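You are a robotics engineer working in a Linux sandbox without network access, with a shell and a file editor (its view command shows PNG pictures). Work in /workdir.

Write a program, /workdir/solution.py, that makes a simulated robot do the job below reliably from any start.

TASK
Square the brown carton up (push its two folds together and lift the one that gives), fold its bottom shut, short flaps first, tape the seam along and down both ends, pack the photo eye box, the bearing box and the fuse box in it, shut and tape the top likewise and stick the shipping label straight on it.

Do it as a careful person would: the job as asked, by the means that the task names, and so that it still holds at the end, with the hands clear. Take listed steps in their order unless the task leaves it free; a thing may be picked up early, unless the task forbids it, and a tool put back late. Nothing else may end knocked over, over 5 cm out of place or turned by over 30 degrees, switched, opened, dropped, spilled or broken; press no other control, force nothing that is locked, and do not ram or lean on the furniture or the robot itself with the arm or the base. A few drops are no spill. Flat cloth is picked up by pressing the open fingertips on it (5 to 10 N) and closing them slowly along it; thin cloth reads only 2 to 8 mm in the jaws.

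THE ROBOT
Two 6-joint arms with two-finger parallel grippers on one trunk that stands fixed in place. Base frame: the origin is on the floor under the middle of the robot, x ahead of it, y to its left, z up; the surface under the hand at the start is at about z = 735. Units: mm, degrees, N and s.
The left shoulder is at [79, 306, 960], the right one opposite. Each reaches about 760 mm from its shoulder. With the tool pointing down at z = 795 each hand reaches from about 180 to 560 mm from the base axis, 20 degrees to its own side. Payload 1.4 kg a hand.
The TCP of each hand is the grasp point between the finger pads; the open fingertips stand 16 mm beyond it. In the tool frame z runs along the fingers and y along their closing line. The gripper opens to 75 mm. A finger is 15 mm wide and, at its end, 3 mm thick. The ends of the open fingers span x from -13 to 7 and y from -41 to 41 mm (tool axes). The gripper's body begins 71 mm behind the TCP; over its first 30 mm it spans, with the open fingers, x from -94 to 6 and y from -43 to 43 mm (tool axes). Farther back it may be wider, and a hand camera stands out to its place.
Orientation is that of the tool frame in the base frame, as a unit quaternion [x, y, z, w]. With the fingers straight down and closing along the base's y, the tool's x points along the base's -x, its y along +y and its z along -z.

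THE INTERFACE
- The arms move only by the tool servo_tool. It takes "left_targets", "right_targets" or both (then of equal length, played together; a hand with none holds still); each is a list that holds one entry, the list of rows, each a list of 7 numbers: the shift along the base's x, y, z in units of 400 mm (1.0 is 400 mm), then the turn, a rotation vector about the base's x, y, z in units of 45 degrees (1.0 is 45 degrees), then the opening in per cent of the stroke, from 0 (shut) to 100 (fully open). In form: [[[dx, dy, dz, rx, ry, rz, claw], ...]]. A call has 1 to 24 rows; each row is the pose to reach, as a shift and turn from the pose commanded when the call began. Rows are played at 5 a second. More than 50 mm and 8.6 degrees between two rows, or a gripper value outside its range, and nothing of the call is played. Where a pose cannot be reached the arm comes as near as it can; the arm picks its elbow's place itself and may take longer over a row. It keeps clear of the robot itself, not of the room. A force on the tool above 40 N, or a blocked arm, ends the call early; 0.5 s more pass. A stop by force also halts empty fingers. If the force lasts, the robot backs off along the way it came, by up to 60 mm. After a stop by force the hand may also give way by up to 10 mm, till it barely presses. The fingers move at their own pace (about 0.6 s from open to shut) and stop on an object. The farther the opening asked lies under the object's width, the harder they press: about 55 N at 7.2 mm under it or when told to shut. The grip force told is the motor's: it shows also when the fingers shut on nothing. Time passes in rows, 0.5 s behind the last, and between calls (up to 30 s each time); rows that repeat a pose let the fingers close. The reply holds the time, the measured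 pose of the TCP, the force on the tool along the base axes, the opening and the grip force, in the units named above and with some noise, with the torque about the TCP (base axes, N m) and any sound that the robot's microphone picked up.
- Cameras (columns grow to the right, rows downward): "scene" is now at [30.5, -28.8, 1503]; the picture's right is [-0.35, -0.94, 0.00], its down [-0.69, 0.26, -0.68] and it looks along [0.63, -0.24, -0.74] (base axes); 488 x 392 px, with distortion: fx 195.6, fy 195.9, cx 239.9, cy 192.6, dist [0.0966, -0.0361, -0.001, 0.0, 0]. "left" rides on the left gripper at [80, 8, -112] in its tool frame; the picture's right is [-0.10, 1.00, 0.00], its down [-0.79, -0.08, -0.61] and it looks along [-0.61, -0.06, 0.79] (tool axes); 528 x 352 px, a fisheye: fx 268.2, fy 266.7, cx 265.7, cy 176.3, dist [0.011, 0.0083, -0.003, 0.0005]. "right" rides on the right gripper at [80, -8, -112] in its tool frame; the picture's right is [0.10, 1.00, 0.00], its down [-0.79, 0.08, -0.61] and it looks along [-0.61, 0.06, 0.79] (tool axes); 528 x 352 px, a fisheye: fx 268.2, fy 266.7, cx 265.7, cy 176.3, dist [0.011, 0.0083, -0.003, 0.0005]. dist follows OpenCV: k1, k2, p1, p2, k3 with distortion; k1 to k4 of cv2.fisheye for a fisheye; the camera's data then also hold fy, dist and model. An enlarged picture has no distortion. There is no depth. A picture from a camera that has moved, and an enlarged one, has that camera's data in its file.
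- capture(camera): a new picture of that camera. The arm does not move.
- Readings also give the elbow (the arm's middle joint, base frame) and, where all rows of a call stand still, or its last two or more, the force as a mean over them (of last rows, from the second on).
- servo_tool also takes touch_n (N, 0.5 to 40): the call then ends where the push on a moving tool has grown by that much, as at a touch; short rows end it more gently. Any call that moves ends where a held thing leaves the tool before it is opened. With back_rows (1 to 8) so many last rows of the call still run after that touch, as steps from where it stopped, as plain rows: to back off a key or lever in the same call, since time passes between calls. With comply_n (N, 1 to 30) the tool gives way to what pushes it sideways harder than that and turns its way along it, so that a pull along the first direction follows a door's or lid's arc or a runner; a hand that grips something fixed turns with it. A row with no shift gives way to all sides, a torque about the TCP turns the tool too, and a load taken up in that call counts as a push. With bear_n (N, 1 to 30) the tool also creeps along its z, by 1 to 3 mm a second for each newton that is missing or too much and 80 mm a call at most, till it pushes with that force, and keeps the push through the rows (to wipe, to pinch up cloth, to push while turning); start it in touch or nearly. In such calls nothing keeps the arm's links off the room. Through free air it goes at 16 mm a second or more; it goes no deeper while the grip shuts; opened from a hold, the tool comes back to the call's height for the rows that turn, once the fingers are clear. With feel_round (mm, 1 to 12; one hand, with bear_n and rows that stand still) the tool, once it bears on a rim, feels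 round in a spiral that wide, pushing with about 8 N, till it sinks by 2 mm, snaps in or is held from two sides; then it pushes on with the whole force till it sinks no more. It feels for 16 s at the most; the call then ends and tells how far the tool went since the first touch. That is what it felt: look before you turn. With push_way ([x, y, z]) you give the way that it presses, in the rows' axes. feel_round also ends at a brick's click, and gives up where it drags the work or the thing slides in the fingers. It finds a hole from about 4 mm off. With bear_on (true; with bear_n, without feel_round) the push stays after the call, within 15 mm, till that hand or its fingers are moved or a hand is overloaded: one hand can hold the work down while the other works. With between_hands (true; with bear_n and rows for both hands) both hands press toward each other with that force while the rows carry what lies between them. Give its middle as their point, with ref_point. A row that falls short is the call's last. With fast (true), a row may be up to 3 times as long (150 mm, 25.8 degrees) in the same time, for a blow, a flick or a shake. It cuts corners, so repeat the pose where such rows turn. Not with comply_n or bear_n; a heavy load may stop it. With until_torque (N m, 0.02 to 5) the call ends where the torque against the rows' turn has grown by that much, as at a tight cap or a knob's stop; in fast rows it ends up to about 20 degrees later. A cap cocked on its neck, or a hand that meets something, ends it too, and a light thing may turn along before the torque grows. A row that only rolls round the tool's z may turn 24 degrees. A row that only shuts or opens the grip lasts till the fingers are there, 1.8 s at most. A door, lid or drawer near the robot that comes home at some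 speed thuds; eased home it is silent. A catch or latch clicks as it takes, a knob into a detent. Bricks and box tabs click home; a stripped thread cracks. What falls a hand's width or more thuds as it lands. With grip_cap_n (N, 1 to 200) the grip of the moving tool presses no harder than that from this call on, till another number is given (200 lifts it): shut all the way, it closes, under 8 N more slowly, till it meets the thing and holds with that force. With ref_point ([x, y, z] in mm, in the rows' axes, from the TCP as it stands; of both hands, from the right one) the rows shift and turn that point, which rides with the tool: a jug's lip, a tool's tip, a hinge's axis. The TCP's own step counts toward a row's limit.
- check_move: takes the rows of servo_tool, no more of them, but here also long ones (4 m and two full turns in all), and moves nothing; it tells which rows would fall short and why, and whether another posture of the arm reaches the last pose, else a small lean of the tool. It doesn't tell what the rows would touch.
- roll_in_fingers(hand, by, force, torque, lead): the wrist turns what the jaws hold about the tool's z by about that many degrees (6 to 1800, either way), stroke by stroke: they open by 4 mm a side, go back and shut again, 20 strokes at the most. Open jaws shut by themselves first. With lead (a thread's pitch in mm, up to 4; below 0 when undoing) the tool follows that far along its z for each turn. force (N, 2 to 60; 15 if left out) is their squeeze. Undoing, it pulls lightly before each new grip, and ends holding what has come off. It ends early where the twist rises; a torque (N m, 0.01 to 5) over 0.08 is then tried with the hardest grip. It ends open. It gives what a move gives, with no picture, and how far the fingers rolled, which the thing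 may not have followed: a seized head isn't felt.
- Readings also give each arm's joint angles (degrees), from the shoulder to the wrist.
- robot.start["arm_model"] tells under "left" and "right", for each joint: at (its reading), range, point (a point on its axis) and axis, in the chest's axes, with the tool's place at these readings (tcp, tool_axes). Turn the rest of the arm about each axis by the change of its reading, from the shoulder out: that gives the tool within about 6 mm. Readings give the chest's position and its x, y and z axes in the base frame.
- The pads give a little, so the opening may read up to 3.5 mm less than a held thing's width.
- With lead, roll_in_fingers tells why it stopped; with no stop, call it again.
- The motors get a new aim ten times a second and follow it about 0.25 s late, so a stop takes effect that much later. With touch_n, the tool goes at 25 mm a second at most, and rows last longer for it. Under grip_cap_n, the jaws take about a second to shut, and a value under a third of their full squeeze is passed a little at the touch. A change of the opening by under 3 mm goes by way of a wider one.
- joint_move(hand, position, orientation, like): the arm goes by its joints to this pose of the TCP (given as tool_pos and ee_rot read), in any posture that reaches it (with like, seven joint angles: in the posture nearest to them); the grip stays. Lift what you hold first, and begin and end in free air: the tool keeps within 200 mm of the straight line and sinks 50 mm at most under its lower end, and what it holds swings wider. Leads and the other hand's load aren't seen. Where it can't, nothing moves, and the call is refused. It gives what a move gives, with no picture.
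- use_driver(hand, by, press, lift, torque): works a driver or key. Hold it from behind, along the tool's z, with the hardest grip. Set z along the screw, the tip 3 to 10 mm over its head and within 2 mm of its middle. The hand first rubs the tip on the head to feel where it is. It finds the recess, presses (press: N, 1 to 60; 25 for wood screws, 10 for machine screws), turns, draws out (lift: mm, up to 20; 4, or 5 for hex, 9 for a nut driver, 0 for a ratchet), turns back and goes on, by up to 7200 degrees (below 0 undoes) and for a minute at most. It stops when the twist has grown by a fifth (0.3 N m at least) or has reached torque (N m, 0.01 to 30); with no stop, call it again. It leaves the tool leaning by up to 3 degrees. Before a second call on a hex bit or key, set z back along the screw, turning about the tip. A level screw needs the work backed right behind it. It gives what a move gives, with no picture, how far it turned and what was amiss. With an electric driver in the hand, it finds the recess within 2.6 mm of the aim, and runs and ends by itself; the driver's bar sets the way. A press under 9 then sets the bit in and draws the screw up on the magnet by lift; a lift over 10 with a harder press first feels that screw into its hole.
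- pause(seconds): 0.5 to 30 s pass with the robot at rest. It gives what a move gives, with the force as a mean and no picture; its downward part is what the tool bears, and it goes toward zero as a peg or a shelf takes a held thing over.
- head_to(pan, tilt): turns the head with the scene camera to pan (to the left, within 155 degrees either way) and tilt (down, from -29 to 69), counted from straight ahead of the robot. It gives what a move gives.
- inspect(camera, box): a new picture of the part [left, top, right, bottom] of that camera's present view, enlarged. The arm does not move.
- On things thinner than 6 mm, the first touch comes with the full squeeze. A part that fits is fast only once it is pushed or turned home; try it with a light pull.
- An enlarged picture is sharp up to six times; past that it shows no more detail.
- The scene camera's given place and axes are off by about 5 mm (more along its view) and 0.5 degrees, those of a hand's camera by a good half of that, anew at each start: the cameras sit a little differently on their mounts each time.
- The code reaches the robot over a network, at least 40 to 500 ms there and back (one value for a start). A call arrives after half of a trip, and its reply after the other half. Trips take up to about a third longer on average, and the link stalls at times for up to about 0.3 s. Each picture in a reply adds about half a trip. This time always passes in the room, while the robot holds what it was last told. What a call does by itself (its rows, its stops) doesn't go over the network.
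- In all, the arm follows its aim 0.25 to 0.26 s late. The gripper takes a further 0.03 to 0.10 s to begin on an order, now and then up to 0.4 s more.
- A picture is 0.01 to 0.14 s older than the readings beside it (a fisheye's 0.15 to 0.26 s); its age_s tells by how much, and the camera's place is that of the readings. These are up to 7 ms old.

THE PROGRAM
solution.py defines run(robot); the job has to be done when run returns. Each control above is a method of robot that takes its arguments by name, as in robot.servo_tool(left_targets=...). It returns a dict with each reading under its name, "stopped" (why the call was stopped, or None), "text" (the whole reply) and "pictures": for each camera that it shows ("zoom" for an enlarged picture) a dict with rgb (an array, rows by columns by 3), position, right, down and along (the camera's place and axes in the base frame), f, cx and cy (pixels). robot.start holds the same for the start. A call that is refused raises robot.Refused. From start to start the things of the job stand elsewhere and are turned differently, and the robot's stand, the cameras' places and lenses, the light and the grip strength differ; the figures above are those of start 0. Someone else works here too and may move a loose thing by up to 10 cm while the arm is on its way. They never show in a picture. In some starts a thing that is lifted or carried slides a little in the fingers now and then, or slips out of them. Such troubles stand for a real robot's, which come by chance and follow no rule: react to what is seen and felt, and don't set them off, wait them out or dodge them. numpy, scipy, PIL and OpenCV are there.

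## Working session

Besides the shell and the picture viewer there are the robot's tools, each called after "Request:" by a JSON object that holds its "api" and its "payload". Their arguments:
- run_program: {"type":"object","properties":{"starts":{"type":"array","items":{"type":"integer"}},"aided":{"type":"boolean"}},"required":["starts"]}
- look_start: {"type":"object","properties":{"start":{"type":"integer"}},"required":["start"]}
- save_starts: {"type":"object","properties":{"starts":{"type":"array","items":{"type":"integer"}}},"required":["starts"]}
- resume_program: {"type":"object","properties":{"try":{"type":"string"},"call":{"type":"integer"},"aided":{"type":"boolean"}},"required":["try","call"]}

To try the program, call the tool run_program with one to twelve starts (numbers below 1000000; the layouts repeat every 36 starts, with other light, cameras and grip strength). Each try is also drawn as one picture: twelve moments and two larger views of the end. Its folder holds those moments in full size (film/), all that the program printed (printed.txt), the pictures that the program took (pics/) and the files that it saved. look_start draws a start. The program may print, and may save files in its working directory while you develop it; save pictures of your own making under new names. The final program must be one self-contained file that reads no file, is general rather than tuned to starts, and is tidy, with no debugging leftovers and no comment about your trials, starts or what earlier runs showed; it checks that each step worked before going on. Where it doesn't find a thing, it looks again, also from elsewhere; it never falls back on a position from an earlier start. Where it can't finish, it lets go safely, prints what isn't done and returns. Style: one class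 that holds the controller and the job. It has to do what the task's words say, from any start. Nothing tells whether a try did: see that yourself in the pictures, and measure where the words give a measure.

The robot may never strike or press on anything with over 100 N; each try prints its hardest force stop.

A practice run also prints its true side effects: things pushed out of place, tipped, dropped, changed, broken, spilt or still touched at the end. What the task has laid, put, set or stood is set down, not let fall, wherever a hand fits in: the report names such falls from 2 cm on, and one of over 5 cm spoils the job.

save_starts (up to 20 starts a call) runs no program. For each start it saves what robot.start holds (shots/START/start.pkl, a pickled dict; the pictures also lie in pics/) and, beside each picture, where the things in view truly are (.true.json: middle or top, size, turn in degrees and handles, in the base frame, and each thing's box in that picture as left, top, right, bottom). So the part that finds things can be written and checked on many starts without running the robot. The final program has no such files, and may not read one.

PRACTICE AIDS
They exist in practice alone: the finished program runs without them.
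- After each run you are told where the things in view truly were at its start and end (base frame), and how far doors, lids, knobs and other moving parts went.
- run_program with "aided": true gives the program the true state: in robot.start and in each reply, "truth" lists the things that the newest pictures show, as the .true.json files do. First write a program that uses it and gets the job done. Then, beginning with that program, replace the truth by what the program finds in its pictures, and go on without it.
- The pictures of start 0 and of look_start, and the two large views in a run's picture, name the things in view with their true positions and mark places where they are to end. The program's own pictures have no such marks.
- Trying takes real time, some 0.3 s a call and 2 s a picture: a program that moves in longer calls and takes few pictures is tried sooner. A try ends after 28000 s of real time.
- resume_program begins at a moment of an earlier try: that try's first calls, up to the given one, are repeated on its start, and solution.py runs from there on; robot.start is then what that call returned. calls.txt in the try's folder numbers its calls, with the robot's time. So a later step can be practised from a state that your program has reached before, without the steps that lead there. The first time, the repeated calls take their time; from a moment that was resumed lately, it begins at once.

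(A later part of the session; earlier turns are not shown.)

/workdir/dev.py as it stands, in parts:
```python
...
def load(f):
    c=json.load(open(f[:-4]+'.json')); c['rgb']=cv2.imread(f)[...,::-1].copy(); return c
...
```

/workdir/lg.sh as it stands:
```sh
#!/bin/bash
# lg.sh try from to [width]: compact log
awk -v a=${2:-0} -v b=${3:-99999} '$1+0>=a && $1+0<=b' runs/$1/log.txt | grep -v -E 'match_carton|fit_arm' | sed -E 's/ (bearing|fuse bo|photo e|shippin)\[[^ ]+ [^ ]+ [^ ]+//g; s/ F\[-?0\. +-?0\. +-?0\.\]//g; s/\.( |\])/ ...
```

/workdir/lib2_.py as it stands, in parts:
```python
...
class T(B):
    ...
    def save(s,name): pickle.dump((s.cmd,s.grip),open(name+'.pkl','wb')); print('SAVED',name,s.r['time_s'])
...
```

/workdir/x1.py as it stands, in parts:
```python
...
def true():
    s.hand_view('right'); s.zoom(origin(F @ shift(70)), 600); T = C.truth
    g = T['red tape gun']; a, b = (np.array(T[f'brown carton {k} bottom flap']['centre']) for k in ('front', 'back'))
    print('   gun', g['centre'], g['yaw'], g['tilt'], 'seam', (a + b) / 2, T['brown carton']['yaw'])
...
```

```bash
cd /workdir && cat src/h_pack.py; cat harness.py
```

```text
    def packing_options(self, name):
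        """For each hand and grip that fit in the carton: both, the packing and the picking."""
        box, options = self.boxes[name], []
        for lean in (0, 6, -6, 12, -12, 18, -18, 24):
            grips = [box_grip(box, lean, x) for x in (0, 8, -8, 16, -16) if abs(x) < box.long / 4]
            fits = [(min(cost for cost, _ in action), k, action) for k, action in enumerate(packing(box, grip) for grip in grips) if action]
            if fits:
                _, k, action = min(fits)
                options += [(hand, grips[k], action, picking(box, grips[k], askew=False)) for hand in SIDE]
        return options

    def pick_costs(self, name, works):
        """A function of the carton's places that gives the cost of each of these works that pick a thing up."""
        place, hull, costs, middles = self.places.pop(name), bounds(self.shape), [], []
        for hand, action in works:
            rates = self.rate(hand, action, place)
            for k in np.argsort(rates)[:3]:
                whole = moved(on_table(*place), chain(action[k][1]))
                balls, radii = self.arm_balls(self.posture(hand, whole.poses)[1], whole.widths, np.vstack([FINGER_BALLS, HAND_BALLS]))
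                costs.append(rates[k])
                middles.append(balls)
        self.places[name] = place

        def cost(places):
            gaps = gap(carry(inverse(on_table(*places.T))[:, None, None], np.array(middles)), hull) - radii
            return (costs + dread(gaps.min((-1, -2)), 7)).reshape(len(places), len(works), -1).min(-1)
        return cost

    def wrist_costs(self, hand, action, places):
        """For these places of the carton and each option of packing: the cost of the wrist's coming down on a flap."""
        stands = on_table(*places.T)[..., None, :, :]
        frames = self.posture(hand, stands @ np.array([phases[0].poses[-1] for _, phases in action]))[1]
        motor = carry(inverse(stands) @ frames[4], WRIST_MOTOR)
        return dread(np.min([gap(motor, corners) for corners in OPEN_WALLS], (0, -1)) - 10, 6)

    def packing_efforts(self, options, places):
        return np.stack([(self.rate(hand, action, places, boxes=0) + self.wrist_costs(hand, action, places)).min(-1)
                         for hand, _, action, _ in options], -1)

    def packing_costs(self, name, options, detour):
        """A function of the carton's places: the costs of the options, and last that of laying the box elsewhere first."""
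        box = self.boxes[name]
        straight = self.pick_costs(name, [(hand, pick) for hand, _, _, pick in options])
        anyhow = self.pick_costs(name, [(hand, picking(box, grip)) for hand, grip in box_grips(box)])

        def cost(places):
            packs = self.packing_efforts(options, places)
            return np.column_stack([packs + straight(places), packs.min(1) + detour + np.minimum(anyhow(places).min(1), 25)])
        return cost

    def place_for_packing(self, first, detour):
        """Moves the carton to where the boxes that are left, and most of all the first, are easily packed."""
        costs = {name: self.packing_costs(name, self.packing_options(name), detour) for name in BOXES if name in self.places}
        shares = {name: 1 if name == first else .6 for name in costs}
        self.bring([], 10, lambda places, _: sum(shares[name] * cost(places).min(1) for name, cost in costs.items()))

    def pack(self, name):
        """Packs a box; one that no hand can take straight to the carton is first laid within reach."""
        for attempt in range(6):
            self.measure()
            if name in self.homes and self.seen_inside(name):
                return
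            for other in {name} | set(BOXES) & set(self.places):
                self.refind(other)
            options, detour = self.packing_options(name), 9 + attempt ** 2 * 1.5
            costs = self.packing_costs(name, options, detour)(self.places['carton'][None])[0]
            if costs.min() > 7 and attempt % 3 == 0:
                self.place_for_packing(name, detour)
            elif costs.argmin() == len(options):
                hand, _, _, pick = options[self.packing_efforts(options, self.places['carton']).argmin()]
                self.shift_box(name, lambda spots: self.effort([(hand, pick)], spots))
            else:
                break
        else:
            raise RuntimeError(f'the {name} is out of reach')
        hand, grip, action, pick = options[self.choose(costs[:-1])]
        with self.reaching_for(name) as place:
            pick = self.plan(hand, pick, place)
        self.grasp(hand, name, pick, grip)
        if self.opening(hand) > self.boxes[name].wide + 4:
            raise RuntimeError(f'the {name} lies askew in the fingers')
        extras = self.wrist_costs(hand, action, self.places['carton'])
        action = [(cost + extra, phases) for (cost, phases), extra in zip(action, extras)]
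        self.set_down(hand, name, self.plan(hand, action, load=self.loads[hand]))

    def label_options(self):
        """The grips that peel best, each for both halves of the top: their own cost, the hand, the grip and the label's frame."""
        grips = [(cost, hand, label_grip(*style)) for hand in SIDE
                 for cost, style in styles({0: 0, 20: .5, -20: .5, 38: 1.5, -38: 1.5, 52: 4, -52: 4}, {90: 0, -90: 0})]
        peels = self.pick_costs('label', [(hand, peeling(grip)) for _, hand, grip in grips])(NOWHERE)[0]
        return [(*grips[k], shift(0, side, UPRIGHT + HALF_HEIGHTS[0] + BOARD))
                for k in np.argsort(peels + [cost for cost, _, _ in grips])[:10] for side in (30, -30)]

    def lay_label(self):
        """One hand peels the label off and lays it on; the other holds its far end till the fingers are out."""
        def holder(hand, stick):
            return [corners for joints in self.posture(hand, chain(stick[2:]).poses[[0, -1]])[0] for corners in self.arm_blocks(hand, joints)]

        def option_costs(places):
            return peels(places).T + [cost + self.effort([(hand, sticking(frame, grip))], places) for cost, hand, grip, frame in options]

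        def wishes(places, _):
            pins = {hand: self.effort([(OTHER[hand], pinning(options[0][3] @ shift(y=-30))[::4])], places) for hand in SIDE}
            return (option_costs(places) + [pins[hand] for _, hand, _, _ in options]).min(0)
        self.measure()
        if self.label_on_top() is not None:
            return
        self.refind('label')
        options = self.label_options()
        peels = self.pick_costs('label', [(hand, peeling(grip)) for _, hand, grip, _ in options])
        self.facing(0)
        self.bring([], 0, wishes, by_flap=False)
        place = self.places['carton']
        costs = option_costs(place[None])[:, 0]
        for k in np.nonzero(costs < 60)[0]:
            _, hand, grip, frame = options[k]
            blocks = holder(hand, self.plan(hand, sticking(frame, grip)))
            costs[k] += min(self.rate(OTHER[hand], pinning(frame), place, blocks=blocks).min(), 60 - costs[k])
        _, hand, grip, frame = options[self.choose(costs)]
        with self.reaching_for('label') as place:
            peel = {hand: self.plan(hand, peeling(grip), place)}
        stick = {hand: self.plan(hand, sticking(frame, grip))}
        pin = {OTHER[hand]: self.plan(OTHER[hand], pinning(frame), blocks=holder(hand, stick[hand]))}
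        self.approach(peel)
        self.phase(peel, 1, 10, 2)
        if length(self.miss(hand, peel[hand][1])) > 12:
            raise RuntimeError('the hand does not get to the label')
        self.phase(peel, 2, hold=5)
        self.phase(peel, 3, 7)
        self.approach(stick)
        self.phase(stick, 1, 6, 2)
        self.approach(pin)
        self.phase(stick, 2, 6, 2)
        self.phase(stick, 3, hold=3)
        self.phase(stick, 4, 8)
        self.phase(pin, 1)
        self.measure()
        if self.label_on_top() is None:
            raise RuntimeError('the label is not on the carton')

    def press_label(self):
        self.measure()
        place = self.label_on_top()
        if place is None:
            raise RuntimeError('the label is not on the carton')
        action = dabbing(shift(*place[:2], UPRIGHT + HALF_HEIGHTS[0] + BOARD) @ turn(Z, place[2]))
        hand = min(SIDE, key=lambda hand: self.effort([(hand, action)], self.places['carton']))
        self.approach({hand: self.plan(hand, action)}, 14)
        self.measure()
        place = self.label_on_top()
        if place is None or abs(place[2]) > 10:
            raise RuntimeError('the label does not lie straight')

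    def steps(self):
        shut = [('fold the short flaps', self.fold_short_flaps), ('fold the long flaps and tape the seam', self.tape_shut)]
        return [('find the things', self.survey), ('locate the hands', self.calibrate), ('make room', self.clear_table),
                ('square the carton up', self.square_up), ('stand it bottom up', self.stand_up), *((f'{name} of the bottom', step) for name, step in shut),
                ('lay it on end', self.lay_on_end), ('set it upright', self.set_upright),
                *((f'pack the {name}', lambda name=name: self.pack(name)) for name in BOXES),
                *((f'{name} of the top', step) for name, step in shut),
                ('put the tape gun back', self.return_gun), ('lay the label on', self.lay_label), ('press the label on', self.press_label)]

    def run(self):
        steps = self.steps()
        try:
            while steps:
                self.retry(steps[0][1], tries=6)
                del steps[0]
        except (RuntimeError, self.robot.Refused) as trouble:
            print(f'Stopped: {trouble}. Not done:', '; '.join(name for name, _ in steps))


def run(robot):
    Packer(robot).run()


# ======== development harness
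import pickle, time, traceback
np.set_printoptions(precision=1, suppress=True, linewidth=200)
class Counting:
    def __init__(s, robot, n): s.robot = robot; s.n = n; s.start = robot.start; s.Refused = robot.Refused; s.truth = {}; s.now = []; s.t = 0
    def __getattr__(s, k):
        f = getattr(s.robot, k)
        def g(**a):
            s.n += 1
            try: r = f(**a)
            except s.Refused as e: LOG(f'REFUSED {k} {e}'); raise
            s.t = r.get('time_s', s.t)
            js = lambda: ' '.join(str([round(v) for v in r.get(h + '_joint angles', [])]) for h in SIDE)
            if r.get('stopped'): LOG(f'STOP {k} {r["stopped"][:90]} {js()}')
            if r.get('heard'): LOG(f'heard {r["heard"]}')
            if 'out of reach' in r.get('text', ''): LOG('REACH ' + r['text'][r['text'].index('out of reach') - 11:][:260].replace('\n', ' ') + js())
            if k in ('inspect', 'capture'): s.now = r.get('truth') or []; s.truth.update({t['name']: t for t in s.now})
            return r
        return g
def LOG(t):
    with open('log.txt', 'a') as f: f.write(f'{C.n:4d} {C.t:4.0f} {time.process_time():4.0f} {t}\n')
def traced(name, after=None, before=None):
    f = getattr(Packer, name)
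    def g(s, *a, **k):
        if before: LOG(f'{name} {before(s, *a, **k)}')
        r = f(s, *a, **k)
        if after:
            t = after(s, r, *a, **k)
            if t: LOG(f'{name}: {t}')
        return r
    setattr(Packer, name, g)
def angles():
    o = [''.join(w[0] for w in t['name'].split()[2:]).replace('bw', 'Bw') + f"={t['now']:.0f}" for t in C.now if 'now' in t]
    o += [f"{t['name'][:7]}{[round(v) for v in t['centre']]}y{t['yaw']:.0f}t{t['tilt']}" for t in C.now if t['name'] in ('brown carton', 'shipping label', *BOXES)]
    return ' '.join(sorted(o))
TRUE = {'carton': 'brown carton', 'label': 'shipping label', 'tape gun': 'red tape gun', 'leaflet': 'carton leaflet'}
def versus(s, n):
    t = C.truth.get(TRUE.get(n, n)); return f"{n} {s.places.get(n)} true {t and (t['centre'], t['yaw'], t['tilt'])}"
traced('survey', lambda s, r: f'edges {s.near} {s.left}\n' + '\n'.join('      ' + versus(s, n) for n in s.places))
traced('fit_arm', lambda s, r, h: f'{h} {len(s.sightings[h])} {s.errors[h]}')
traced('measure', lambda s, r, *a: f"{r} {s.places['carton']} {angles()}")
_match = Packer.match
def match(*a):
    r = _match(*a); LOG(f'match_carton {r[0]} {r[1]:.2f}'); return r
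Packer.match = staticmethod(match)
for _n in ('tape_cover', 'label_on_top', 'seen_inside'): traced(_n, lambda s, r, *a: f'{r}')
traced('push_box', lambda s, r, n: f'{n} {s.places[n]}')
traced('measure_corner', lambda s, r: f"{s.corner:.1f} {s.places['carton']} {angles()}")
traced('refind', lambda s, r, n: versus(s, n) + ' ON SIDE' * (s.boxes.get(n) != BOXES.get(n)))
traced('confirm', lambda s, r, h, n: f'{2 * six_of(inverse(on_table(*s.places[n])) @ r @ on_table(*s.places[n]))[[0, 1, 5]]}')
traced('follow', lambda s, r, ways, *a, **k: ' | '.join(f"{h[0]} {origin(w.poses[-1]).round()} e{(origin(s.tip(h)) - origin(w.poses[-1])).round()} F{w.forces[-1].round()} w{s.opening(h):.0f}" for h, w in ways.items()))
for _n in ('slide', 'haul'): traced(_n, before=lambda s, g, *a: f"{s.places['carton']} -> {g}")
traced('drag', before=lambda s, h, n, p, w, g: f"{h} {n} {s.places[n]} -> {g}")
traced('squeeze', before=lambda s, m, g, *a, **k: f"half {m[1]:.0f} {s.places['carton']} -> {g}")
traced('shift_box', lambda s, r, n, d: f'{n} {s.places[n]}')
def rolled(s, r, tape, hold):
    F = inverse(on_table(*s.places['carton'])); p = s.loads['right'].point; now = carry(F @ s.tip('right'), p[None])[0]; aim_ = carry(F @ tape.poses[-1], p[None])[0]
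    extra = ''
    if abs(aim_[0]) > 120 and aim_[2] < s.middle + HALF_HEIGHTS[0] and len(tape.poses) > 3:
        s.zoom((*s.places['carton'][:2], 880), 560)
        extra = angles() + ' GUN ' + str([(t['centre'], t['yaw'], t['tilt']) for t in C.now if t['name'] == 'red tape gun']) + ' FL ' + str([t['centre'] for t in C.now if 'long' in t['name'] and 'centre' in t])
    return f"roller {aim_.round()} e{(now - aim_).round()} turn {six_of(F @ s.tip('right') @ inverse(tape.poses[-1]) @ inverse(F))[3:].round()} {extra}"
traced('roll', rolled)
traced('trim', lambda s, r, h, w, *a: f'{origin(r)} left {s.miss(h, w)}')
_choose = Packer.choose_gun_grip
def choose(s):
    r = _choose(s); s.grip_ = r[0]; LOG(f'gun grip {origin(r[0])} tilt {bearing(-r[0][2, 2], r[0][0, 2]):.0f} cost {r[2]:.1f}'); return r
Packer.choose_gun_grip = choose
traced('gun_seat', lambda s, r: f"{r[1]} {six_of(inverse(s.returns['right'][2]) @ r[0])}")
_set_down = Packer.set_down
def set_down(s, hand, name, phases, place=None):
    follow, n = s.follow, [0]
    def spy(ways, *a, **k):
        follow(ways, *a, **k)
        if a == (10, 2) and (origin(s.tip(hand)) - origin(phases[0].poses[-1]))[2] >= 11 and not n[0]:
            n[0] = 1; s.zoom(origin(s.tip(hand)) + 60 * Z, 450); s.hand_view(hand)
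            LOG(f'HIGH {name} q {s.read_joints(hand)} lag {s.command[hand][:6] - s.read_joints(hand)} local {six_of(inverse(on_table(*s.places["carton"])) @ s.tip(hand) @ inverse(DOWN))} {angles()}')
    s.follow = spy
    try: return _set_down(s, hand, name, phases, place)
    finally: del s.follow
Packer.set_down = set_down
traced('break_open', lambda s, r, p: f"{r} span {length(origin(s.tip('left')) - origin(s.tip('right'))):.1f}")
traced('let_go', before=lambda s: traceback.format_exc(limit=-1).strip().split('\n')[-1])
_plan = Packer.plan
def plan(s, hand, action, start=None, goal=None, load=EMPTY, blocks=()):
    c = s.rate(hand, action, s.places['carton'] if start is None else start, goal, load, blocks=blocks)
    if c.min() > 8: LOG(f'plan {hand} cost {c.min():.1f} option {c.argmin()}')
    return _plan(s, hand, action, start, goal, load, blocks)
Packer.plan = plan
def run(robot):
    global C
    C = Counting(robot, RESUME[1] if RESUME else 0); first = 0
    if RESUME:
        job = Packer.__new__(Packer); first, state = pickle.load(open(f'/workdir/runs/{RESUME[0]}/state_{RESUME[1]}.pkl', 'rb')); job.__dict__.update({'gun_home': None, 'seated': None, **state}, robot=C, loads=dict.fromkeys(SIDE, EMPTY), returns={}, adrift=set()); job.boxes = {n: Box(*state.get('boxes', BOXES)[n]) for n in BOXES}; first -= 10 <= first < 15 and RESUME[0] < '043'
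    else: job = Packer(C)
    todo = job.steps()
    def wrapped(k, name, step):
        def g():
            state = {a: v for a, v in job.__dict__.items() if a not in ('robot', 'steps', 'loads', 'returns', 'seated')}
            state['sight'] = None; state['boxes'] = {n: tuple(b) for n, b in job.boxes.items()}
            if state['scene']: state['scene'] = {a: v for a, v in state['scene'].items() if a not in ('rgb', 'chroma', 'tints')}
            state['reading'] = {a: v for a, v in state['reading'].items() if a != 'pictures'}
            pickle.dump((k, state), open(f'state_{C.n}.pkl', 'wb')); LOG(f'==== {k} {name}'); step()
        return g
    job.steps = lambda: [(n, wrapped(k, n, f)) for k, (n, f) in enumerate(todo)][first:UPTO]
    try: job.run()
    except Exception: LOG(traceback.format_exc()); print(traceback.format_exc()[-600:])
    try:
        job.zoom((*job.places['carton'][:2], 800), 450); C.capture(camera='scene')
        LOG('final ' + angles() + str([(t['centre'], t['yaw']) for t in C.now if t['name'] in ('red tape gun', 'label feeder')]))
        if C.now: job.stand_back(PARKED); C.head_to(pan=150., tilt=0.)
    except Exception: pass
    LOG('end')
```

```bash
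cd /workdir; cat src/*.py | awk 'length > 120' | wc -l
```

```text
93
```

```bash
cd /workdir && ls runs | tail -15; ./lg.sh 054_start163 150 225 190
```

```text
053_start73
053_start76
053_start80
054_start129
054_start144
054_start149
054_start153
054_start158
054_start163
054_start167
054_start26
054_start28
054_start29
054_start34
054_start80
 152 378 60 measure: 0 [414 -6.2 -88.1] brown c[416, -8, 737]y-88t0
 154 392 67 l [410 124 744] e[3 1 1] w0 | r [423 -286 744] e[1 0 2] w0
 155 394 67 l [410 124 736] e[-0 2 1] F[0 0 -2] w0 | r [423 -286 736] e[-1 -2 -1] F[0 0 -2] w0
 156 396 67 l [410 104 736] e[0 4 0] F[0 0 -1] w0 | r [423 -286 744] e[-2 -1 -4] w0
 157 398 67 r [423 -262 744] e[0 -4 -3] w0
 158 401 67 r [423 -262 746] e[-0 -4 -3] w0
 159 403 67 r [423 -262 747] e[-1 -4 -3] w0
 159 403 67 trim: [0 0 3.1] left [-1.4 -3.7 -0 ]
 160 404 67 l [410 101 736] e[0 5 -0] F[0 -4 -1] w0 | r [423 -264 747] e[-2 -2 -2] F[-0 4 -0] w0
 161 408 67 l [410 101 736] e[3 2 -0] F[1 -19 -1] w0 | r [423 -264 747] e[-4 -1 -1] F[-1 19 0] w0
 162 412 67 l [410 101 736] e[7 3 0] F[0 -10 -1] w0 | r [422 -242 816] e[-6 -3 -2] F[-0 10 -2] w0
 162 412 67 break_open: True span 356.9
 163 418 67 l [410 101 736] e[4 1 0] F[0 -3 -1] w0 | r [416 -61 875] e[-4 -2 -3] F[-0 3 -2] w16
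 164 420 67 l [407 214 805] e[-2 1 -1] w0 | r [416 -61 875] e[-3 1 -5] F[-0 2 -4] w16
 165 422 67 r [414 -8 839] e[0 1 4] F[-0 1 -4] w16
 167 444 67 r [421 -220 941] e[-1 0 -0] w16
 169 448 68 measure_corner: 92.4 [417.7 6.5 -91.1] brown c[420, 5, 737]y-91t0 lw=92
 169 448 68 ==== 4 stand it bottom up
 170 448 68 measure: 0 [417.8 6.5 -91.2] brown c[420, 5, 737]y-91t0 lw=92
 170 448 71 squeeze half 113 [417.8 6.5 -91.2] -> [417.8 6.5 -91.2]
 172 460 71 l [421 138 813] e[0 0 1] w48 | r [415 -125 813] e[0 -1 1] w48
 173 463 71 l [420 121 813] e[2 3 3] F[-0 -7 1] w48 | r [415 -108 813] e[1 -1 2] F[0 7 1] w48
 175 470 71 l [420 121 861] e[4 -30 41] F[-0 -7 1] w48 | r [415 -108 861] e[3 16 28] F[0 7 1] w48
 176 474 71 l [421 170 931] e[-1 -1 -1] w48 | r [414 -157 931] e[0 2 -2] w48
 185 485 72 measure: 1 [401.4 24.1 -88.3] brown c[406, 59, 737]y-88t0
 185 485 72 let_go RuntimeError: the carton did not turn over
 186 488 73 l [125 531 1021] e[0 -1 -0] w60
 187 489 73 r [63 -544 1024] e[-0 0 -0] w60
 189 494 73 ==== 4 stand it bottom up
 190 494 73 measure: 0 [400.8 12.1 -88.3] brown c[406, 59, 737]y-88t0 lw=65
 190 494 75 squeeze half 113 [400.8 12.1 -88.3] -> [409.9 5.3 -89.5]
 192 505 75 l [397 143 813] e[2 1 3] w48 | r [405 -119 813] e[0 0 2] w48
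 193 507 75 l [397 126 813] e[-7 -8 9] F[0 -7 1] w48 | r [404 -102 813] e[-7 8 4] F[-0 7 1] w48
 195 515 76 l [409 120 861] e[13 -17 58] F[0 -7 1] w48 | r [411 -109 861] e[-3 10 11] F[-0 7 1] w48
 196 518 76 l [409 169 931] e[-0 -0 -1] w48 | r [411 -158 931] e[1 1 -2] w48
 198 522 76 measure: 1 [416 39.2 -91.3] brown c[417, 36, 737]y-91t0 lw=92
 198 522 76 let_go RuntimeError: the carton did not turn over
 199 525 76 l [314 480 1042] e[-0 -1 -0] w60
 200 527 76 r [287 -516 1046] e[-0 1 -0] w60
 202 530 76 ==== 4 stand it bottom up
 203 530 76 measure: 0 [416 39.2 -91.3] brown c[417, 36, 737]y-91t0 lw=92
 203 530 79 squeeze half 113 [416 39.2 -91.3] -> [410.4 68.1 -89.8]
 206 546 79 l [419 171 813] e[-0 1 2] w48 | r [413 -92 813] e[1 -1 2] w48
 207 549 79 l [419 154 813] e[1 2 2] F[-0 -7 1] w48 | r [413 -75 813] e[-1 -1 -0] F[0 7 1] w48
 209 557 79 l [410 182 861] e[1 2 5] F[0 -7 1] w48 | r [411 -46 861] e[0 -2 5] F[-0 7 1] w48
 210 560 79 l [410 231 931] e[1 2 -3] w48 | r [411 -95 931] e[-0 2 -0] w48
 213 569 79 measure: 0 [411.4 68.8 -89.2] brown c[334, 66, 861]y-89t90 lw=90
 213 569 79 ==== 5 fold the short flaps of the bottom
 214 569 79 measure: 0 [411.5 68.8 -89.2] brown c[334, 66, 861]y-89t90 lw=90
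 216 577 81 l [374 226 946] e[1 1 1] w75 | r [379 -89 946] e[1 1 3] w75
 217 579 81 r [379 -80 880] e[0 0 1] w75
 218 584 81 l [375 171 859] e[0 -0 6] w23 | r [379 -80 880] e[1 -1 -1] w75
 219 587 81 r [379 -89 946] e[-1 -0 -3] w75
 220 591 81 STOP servo_tool stopped in row 20 (right hand): the held thing left the tool; the commanded pose is now th [14, 16, 0, 111, 39, 76, 18] [30, 28, 0, 93, 45, 77, 34]
 223 594 81 r [378 -34 859] e[1 -1 7] w23 | l [375 171 859] e[0 1 4] w23
 225 604 81 l [375 205 963] e[-1 2 -3] w75 | r [378 -68 963] e[-1 0 -3] w75
```

```bash
cd /workdir && ls runs/054_start34 runs/054_start34/pics | head -80; cat start0/pics/000_scene.true.json 2>/dev/null | head -50; ls shots | head -3; ls shots/0 shots/0/pics
```

```text
runs/054_start34:
calls.txt
film
film.png
log.txt
pics
printed.txt
solution.py
state_0.pkl
state_12.pkl
state_157.pkl
state_168.pkl
state_182.pkl
state_260.pkl
state_271.pkl
state_282.pkl
state_336.pkl
state_384.pkl
state_421.pkl
state_466.pkl
state_538.pkl
state_568.pkl
state_71.pkl
state_89.pkl

runs/054_start34/pics:
000_left.json
000_left.png
000_right.json
000_right.png
000_scene.json
000_scene.png
004_scene.json
004_scene.png
005_zoom.json
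005_zoom.png
006_zoom.json
006_zoom.png
007_zoom.json
007_zoom.png
008_zoom.json
008_zoom.png
009_zoom.json
009_zoom.png
010_zoom.json
010_zoom.png
011_zoom.json
011_zoom.png
012_zoom.json
012_zoom.png
013_zoom.json
013_zoom.png
018_left.json
018_left.png
022_left.json
022_left.png
026_left.json
026_left.png
030_left.json
030_left.png
034_left.json
034_left.png
037_left.json
037_left.png
041_left.json
041_left.png
045_left.json
045_left.png
054_right.json
054_right.png
058_right.json
058_right.png
062_right.json
062_right.png
066_right.json
066_right.png
071_right.json
071_right.png
075_right.json
075_right.png
0
1
10
shots/0:
pics
start.pkl

shots/0/pics:
000_left.json
000_left.png
000_left.true.json
000_right.json
000_right.png
000_right.true.json
000_scene.json
000_scene.png
000_scene.true.json
```

View /workdir/runs/054_start34/film.png

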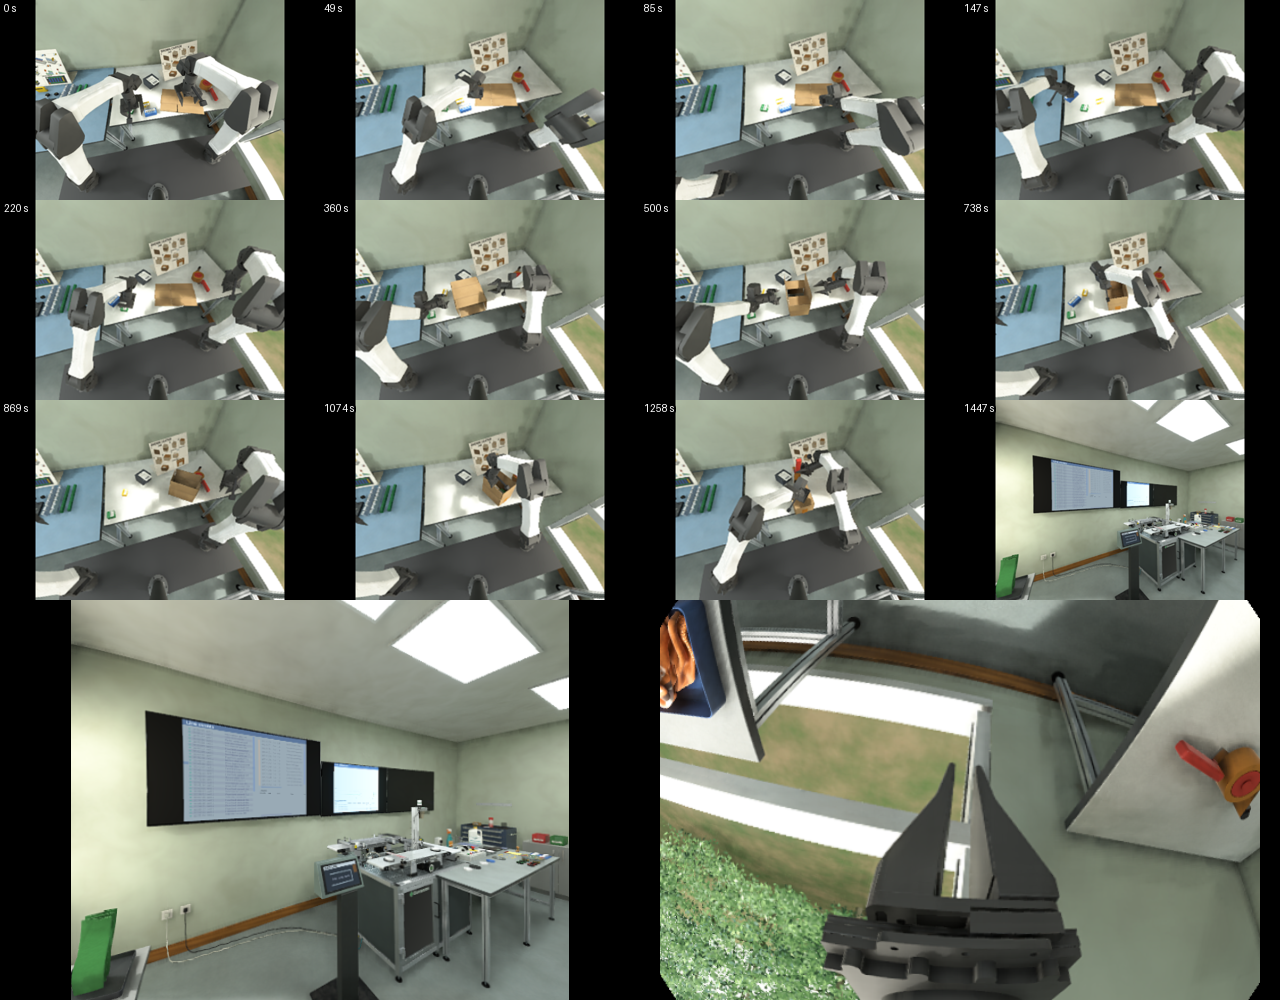

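```bash
cd /workdir && ls runs/054_start34/film; cat runs/054_start34/printed.txt | head; python - <<'E'
import json
d=json.load(open('shots/0/pics/000_scene.true.json'))
print(json.dumps(d)[:3000])
E
```

```text
00_0s.png
01_49s.png
02_85s.png
03_147s.png
04_220s.png
05_360s.png
06_500s.png
07_738s.png
08_869s.png
09_1074s.png
10_1258s.png
11_1447s.png
{"time_s": 0.0, "things": [{"name": "brown carton", "centre": [459.0, -256.0, 737.0], "size": [220.0, 101.0, 4.0], "yaw": -82.0, "tilt": 0, "foot_top_z": [735.0, 738.0]}, {"name": "photo eye box", "centre": [545.0, 32.0, 754.0], "size": [98.0, 48.0, 38.0], "yaw": -91.0, "tilt": 0, "foot_top_z": [735.0, 773.0], "box": [171, 220, 197, 239]}, {"name": "brown carton inside", "top": [415.0, -262.0, 813.0], "size": [208.0, 138.0], "yaw": -82.0}, {"name": "bearing box", "centre": [413.0, -49.0, 750.0], "size": [54.0, 54.0, 30.0], "yaw": 57.0, "tilt": 0, "foot_top_z": [735.0, 765.0], "box": [201, 241, 218, 260]}, {"name": "fuse box", "centre": [400.0, 49.0, 748.0], "size": [66.0, 40.0, 26.0], "yaw": 165.0, "tilt": 0, "foot_top_z": [735.0, 761.0], "box": [179, 252, 193, 272]}, {"name": "shipping label", "centre": [682.0, -18.0, 810.0], "size": [76.0, 114.0, 0.0], "yaw": -58.0, "tilt": 0, "foot_top_z": [809.0, 811.0], "box": [173, 186, 202, 207]}, {"name": "brown carton front bottom flap", "centre": [371.0, -268.0, 737.0], "handles": [[337.0, -237.0, 737.0]], "moves": "turns", "axis": [-0.14, 0.99, 0.0], "pivot": [409.0, -263.0, 737.0], "now": 0.0, "shut_open": [90.0, 0.0], "box": [237, 232, 289, 264]}, {"name": "brown carton back bottom flap", "centre": [392.0, -416.0, 746.0], "handles": [[367.0, -456.0, 746.0]], "moves": "turns", "axis": [0.14, -0.99, 0.0], "pivot": [430.0, -411.0, 746.0], "now": 0.0, "shut_open": [90.0, 0.0], "box":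 [266, 213, 316, 246]}, {"name": "brown carton left bottom flap", "centre": [370.0, -233.0, 743.0], "handles": [[344.0, -260.0, 744.0]], "moves": "turns", "axis": [0.14, -0.99, 0.03], "pivot": [408.0, -227.0, 743.0], "now": 0.0, "shut_open": [90.0, 0.0], "box": [236, 231, 275, 262]}, {"name": "brown carton back wall", "centre": [480.0, -404.0, 746.0], "moves": "turns", "axis": [-0.99, -0.14, 0.0], "pivot": [495.0, -513.0, 744.0], "now": 178.0, "shut_open": [90.0, 0.0], "box": [254, 198, 306, 233]}, {"name": "brown carton left wall", "centre": [455.0, -221.0, 743.0], "moves": "turns", "axis": [-0.99, -0.14, 0.0], "pivot": [465.0, -295.0, 744.0], "now": 2.0, "shut_open": [90.0, 0.0], "box": [225, 216, 266, 246]}, {"name": "brown carton front top flap", "centre": [547.0, -244.0, 737.0], "handles": [[577.0, -240.0, 737.0]], "moves": "turns", "axis": [0.14, -0.99, 0.0], "pivot": [510.0, -249.0, 737.0], "now": 0.0, "shut_open": [90.0, 0.0]}, {"name": "brown carton back top flap", "centre": [568.0, -392.0, 746.0], "handles": [[597.0, -388.0, 746.0]], "moves": "turns", "axis": [-0.14, 0.99, 0.0], "pivot": [530.0, -397.0, 746.0], "now": 0.0, "shut_open": [90.0, 0.0], "box": [246, 190, 290, 215]}, {"name": "brown carton left top flap", "centre": [539.0, -209.0, 743.0], "handles": [[568.0, -205.0, 743.0]], "moves": "turns", "axis": [-0.14, 0.99, -0.03], "pivot": [501.0, -215.0, 743.0], "now": 0.0, "shut_open": [90.0, 0.0], "box": [219, 205, 254, 229]}, {"name": "red tape gun", "centre": [474.0, -583.0, 764.0], "size": [307.0, 125.0, 58.
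```

```bash
cd /workdir && python - <<'E'
from PIL import Image
import glob
fs=sorted(glob.glob('runs/054_start34/pics/0[01]*_zoom.png'))
ims=[Image.open(f) for f in fs]
print([(f[-12:],i.size) for f,i in zip(fs,ims)])
W,H=ims[0].size
m=Image.new('RGB',(W*3,H*3))
for k,i in enumerate(ims[:9]): m.paste(i.resize((W,H)),((k%3)*W,(k//3)*H))
m.save('v/m.png')
E
ls v | head -80; grep -il leaflet runs/0[0-3]*/solution.py | head
```

```text
[('005_zoom.png', (488, 392)), ('006_zoom.png', (488, 392)), ('007_zoom.png', (488, 392)), ('008_zoom.png', (488, 392)), ('009_zoom.png', (488, 392)), ('010_zoom.png', (488, 392)), ('011_zoom.png', (488, 392)), ('012_zoom.png', (488, 392)), ('013_zoom.png', (488, 392))]
a.png
body.pkl
m.png
m2.png
runs/036_start1/solution.py
runs/036_start13/solution.py
runs/036_start16/solution.py
runs/036_start19/solution.py
runs/036_start2/solution.py
runs/036_start21/solution.py
runs/036_start26/solution.py
runs/036_start27/solution.py
runs/036_start32/solution.py
runs/036_start34/solution.py
```

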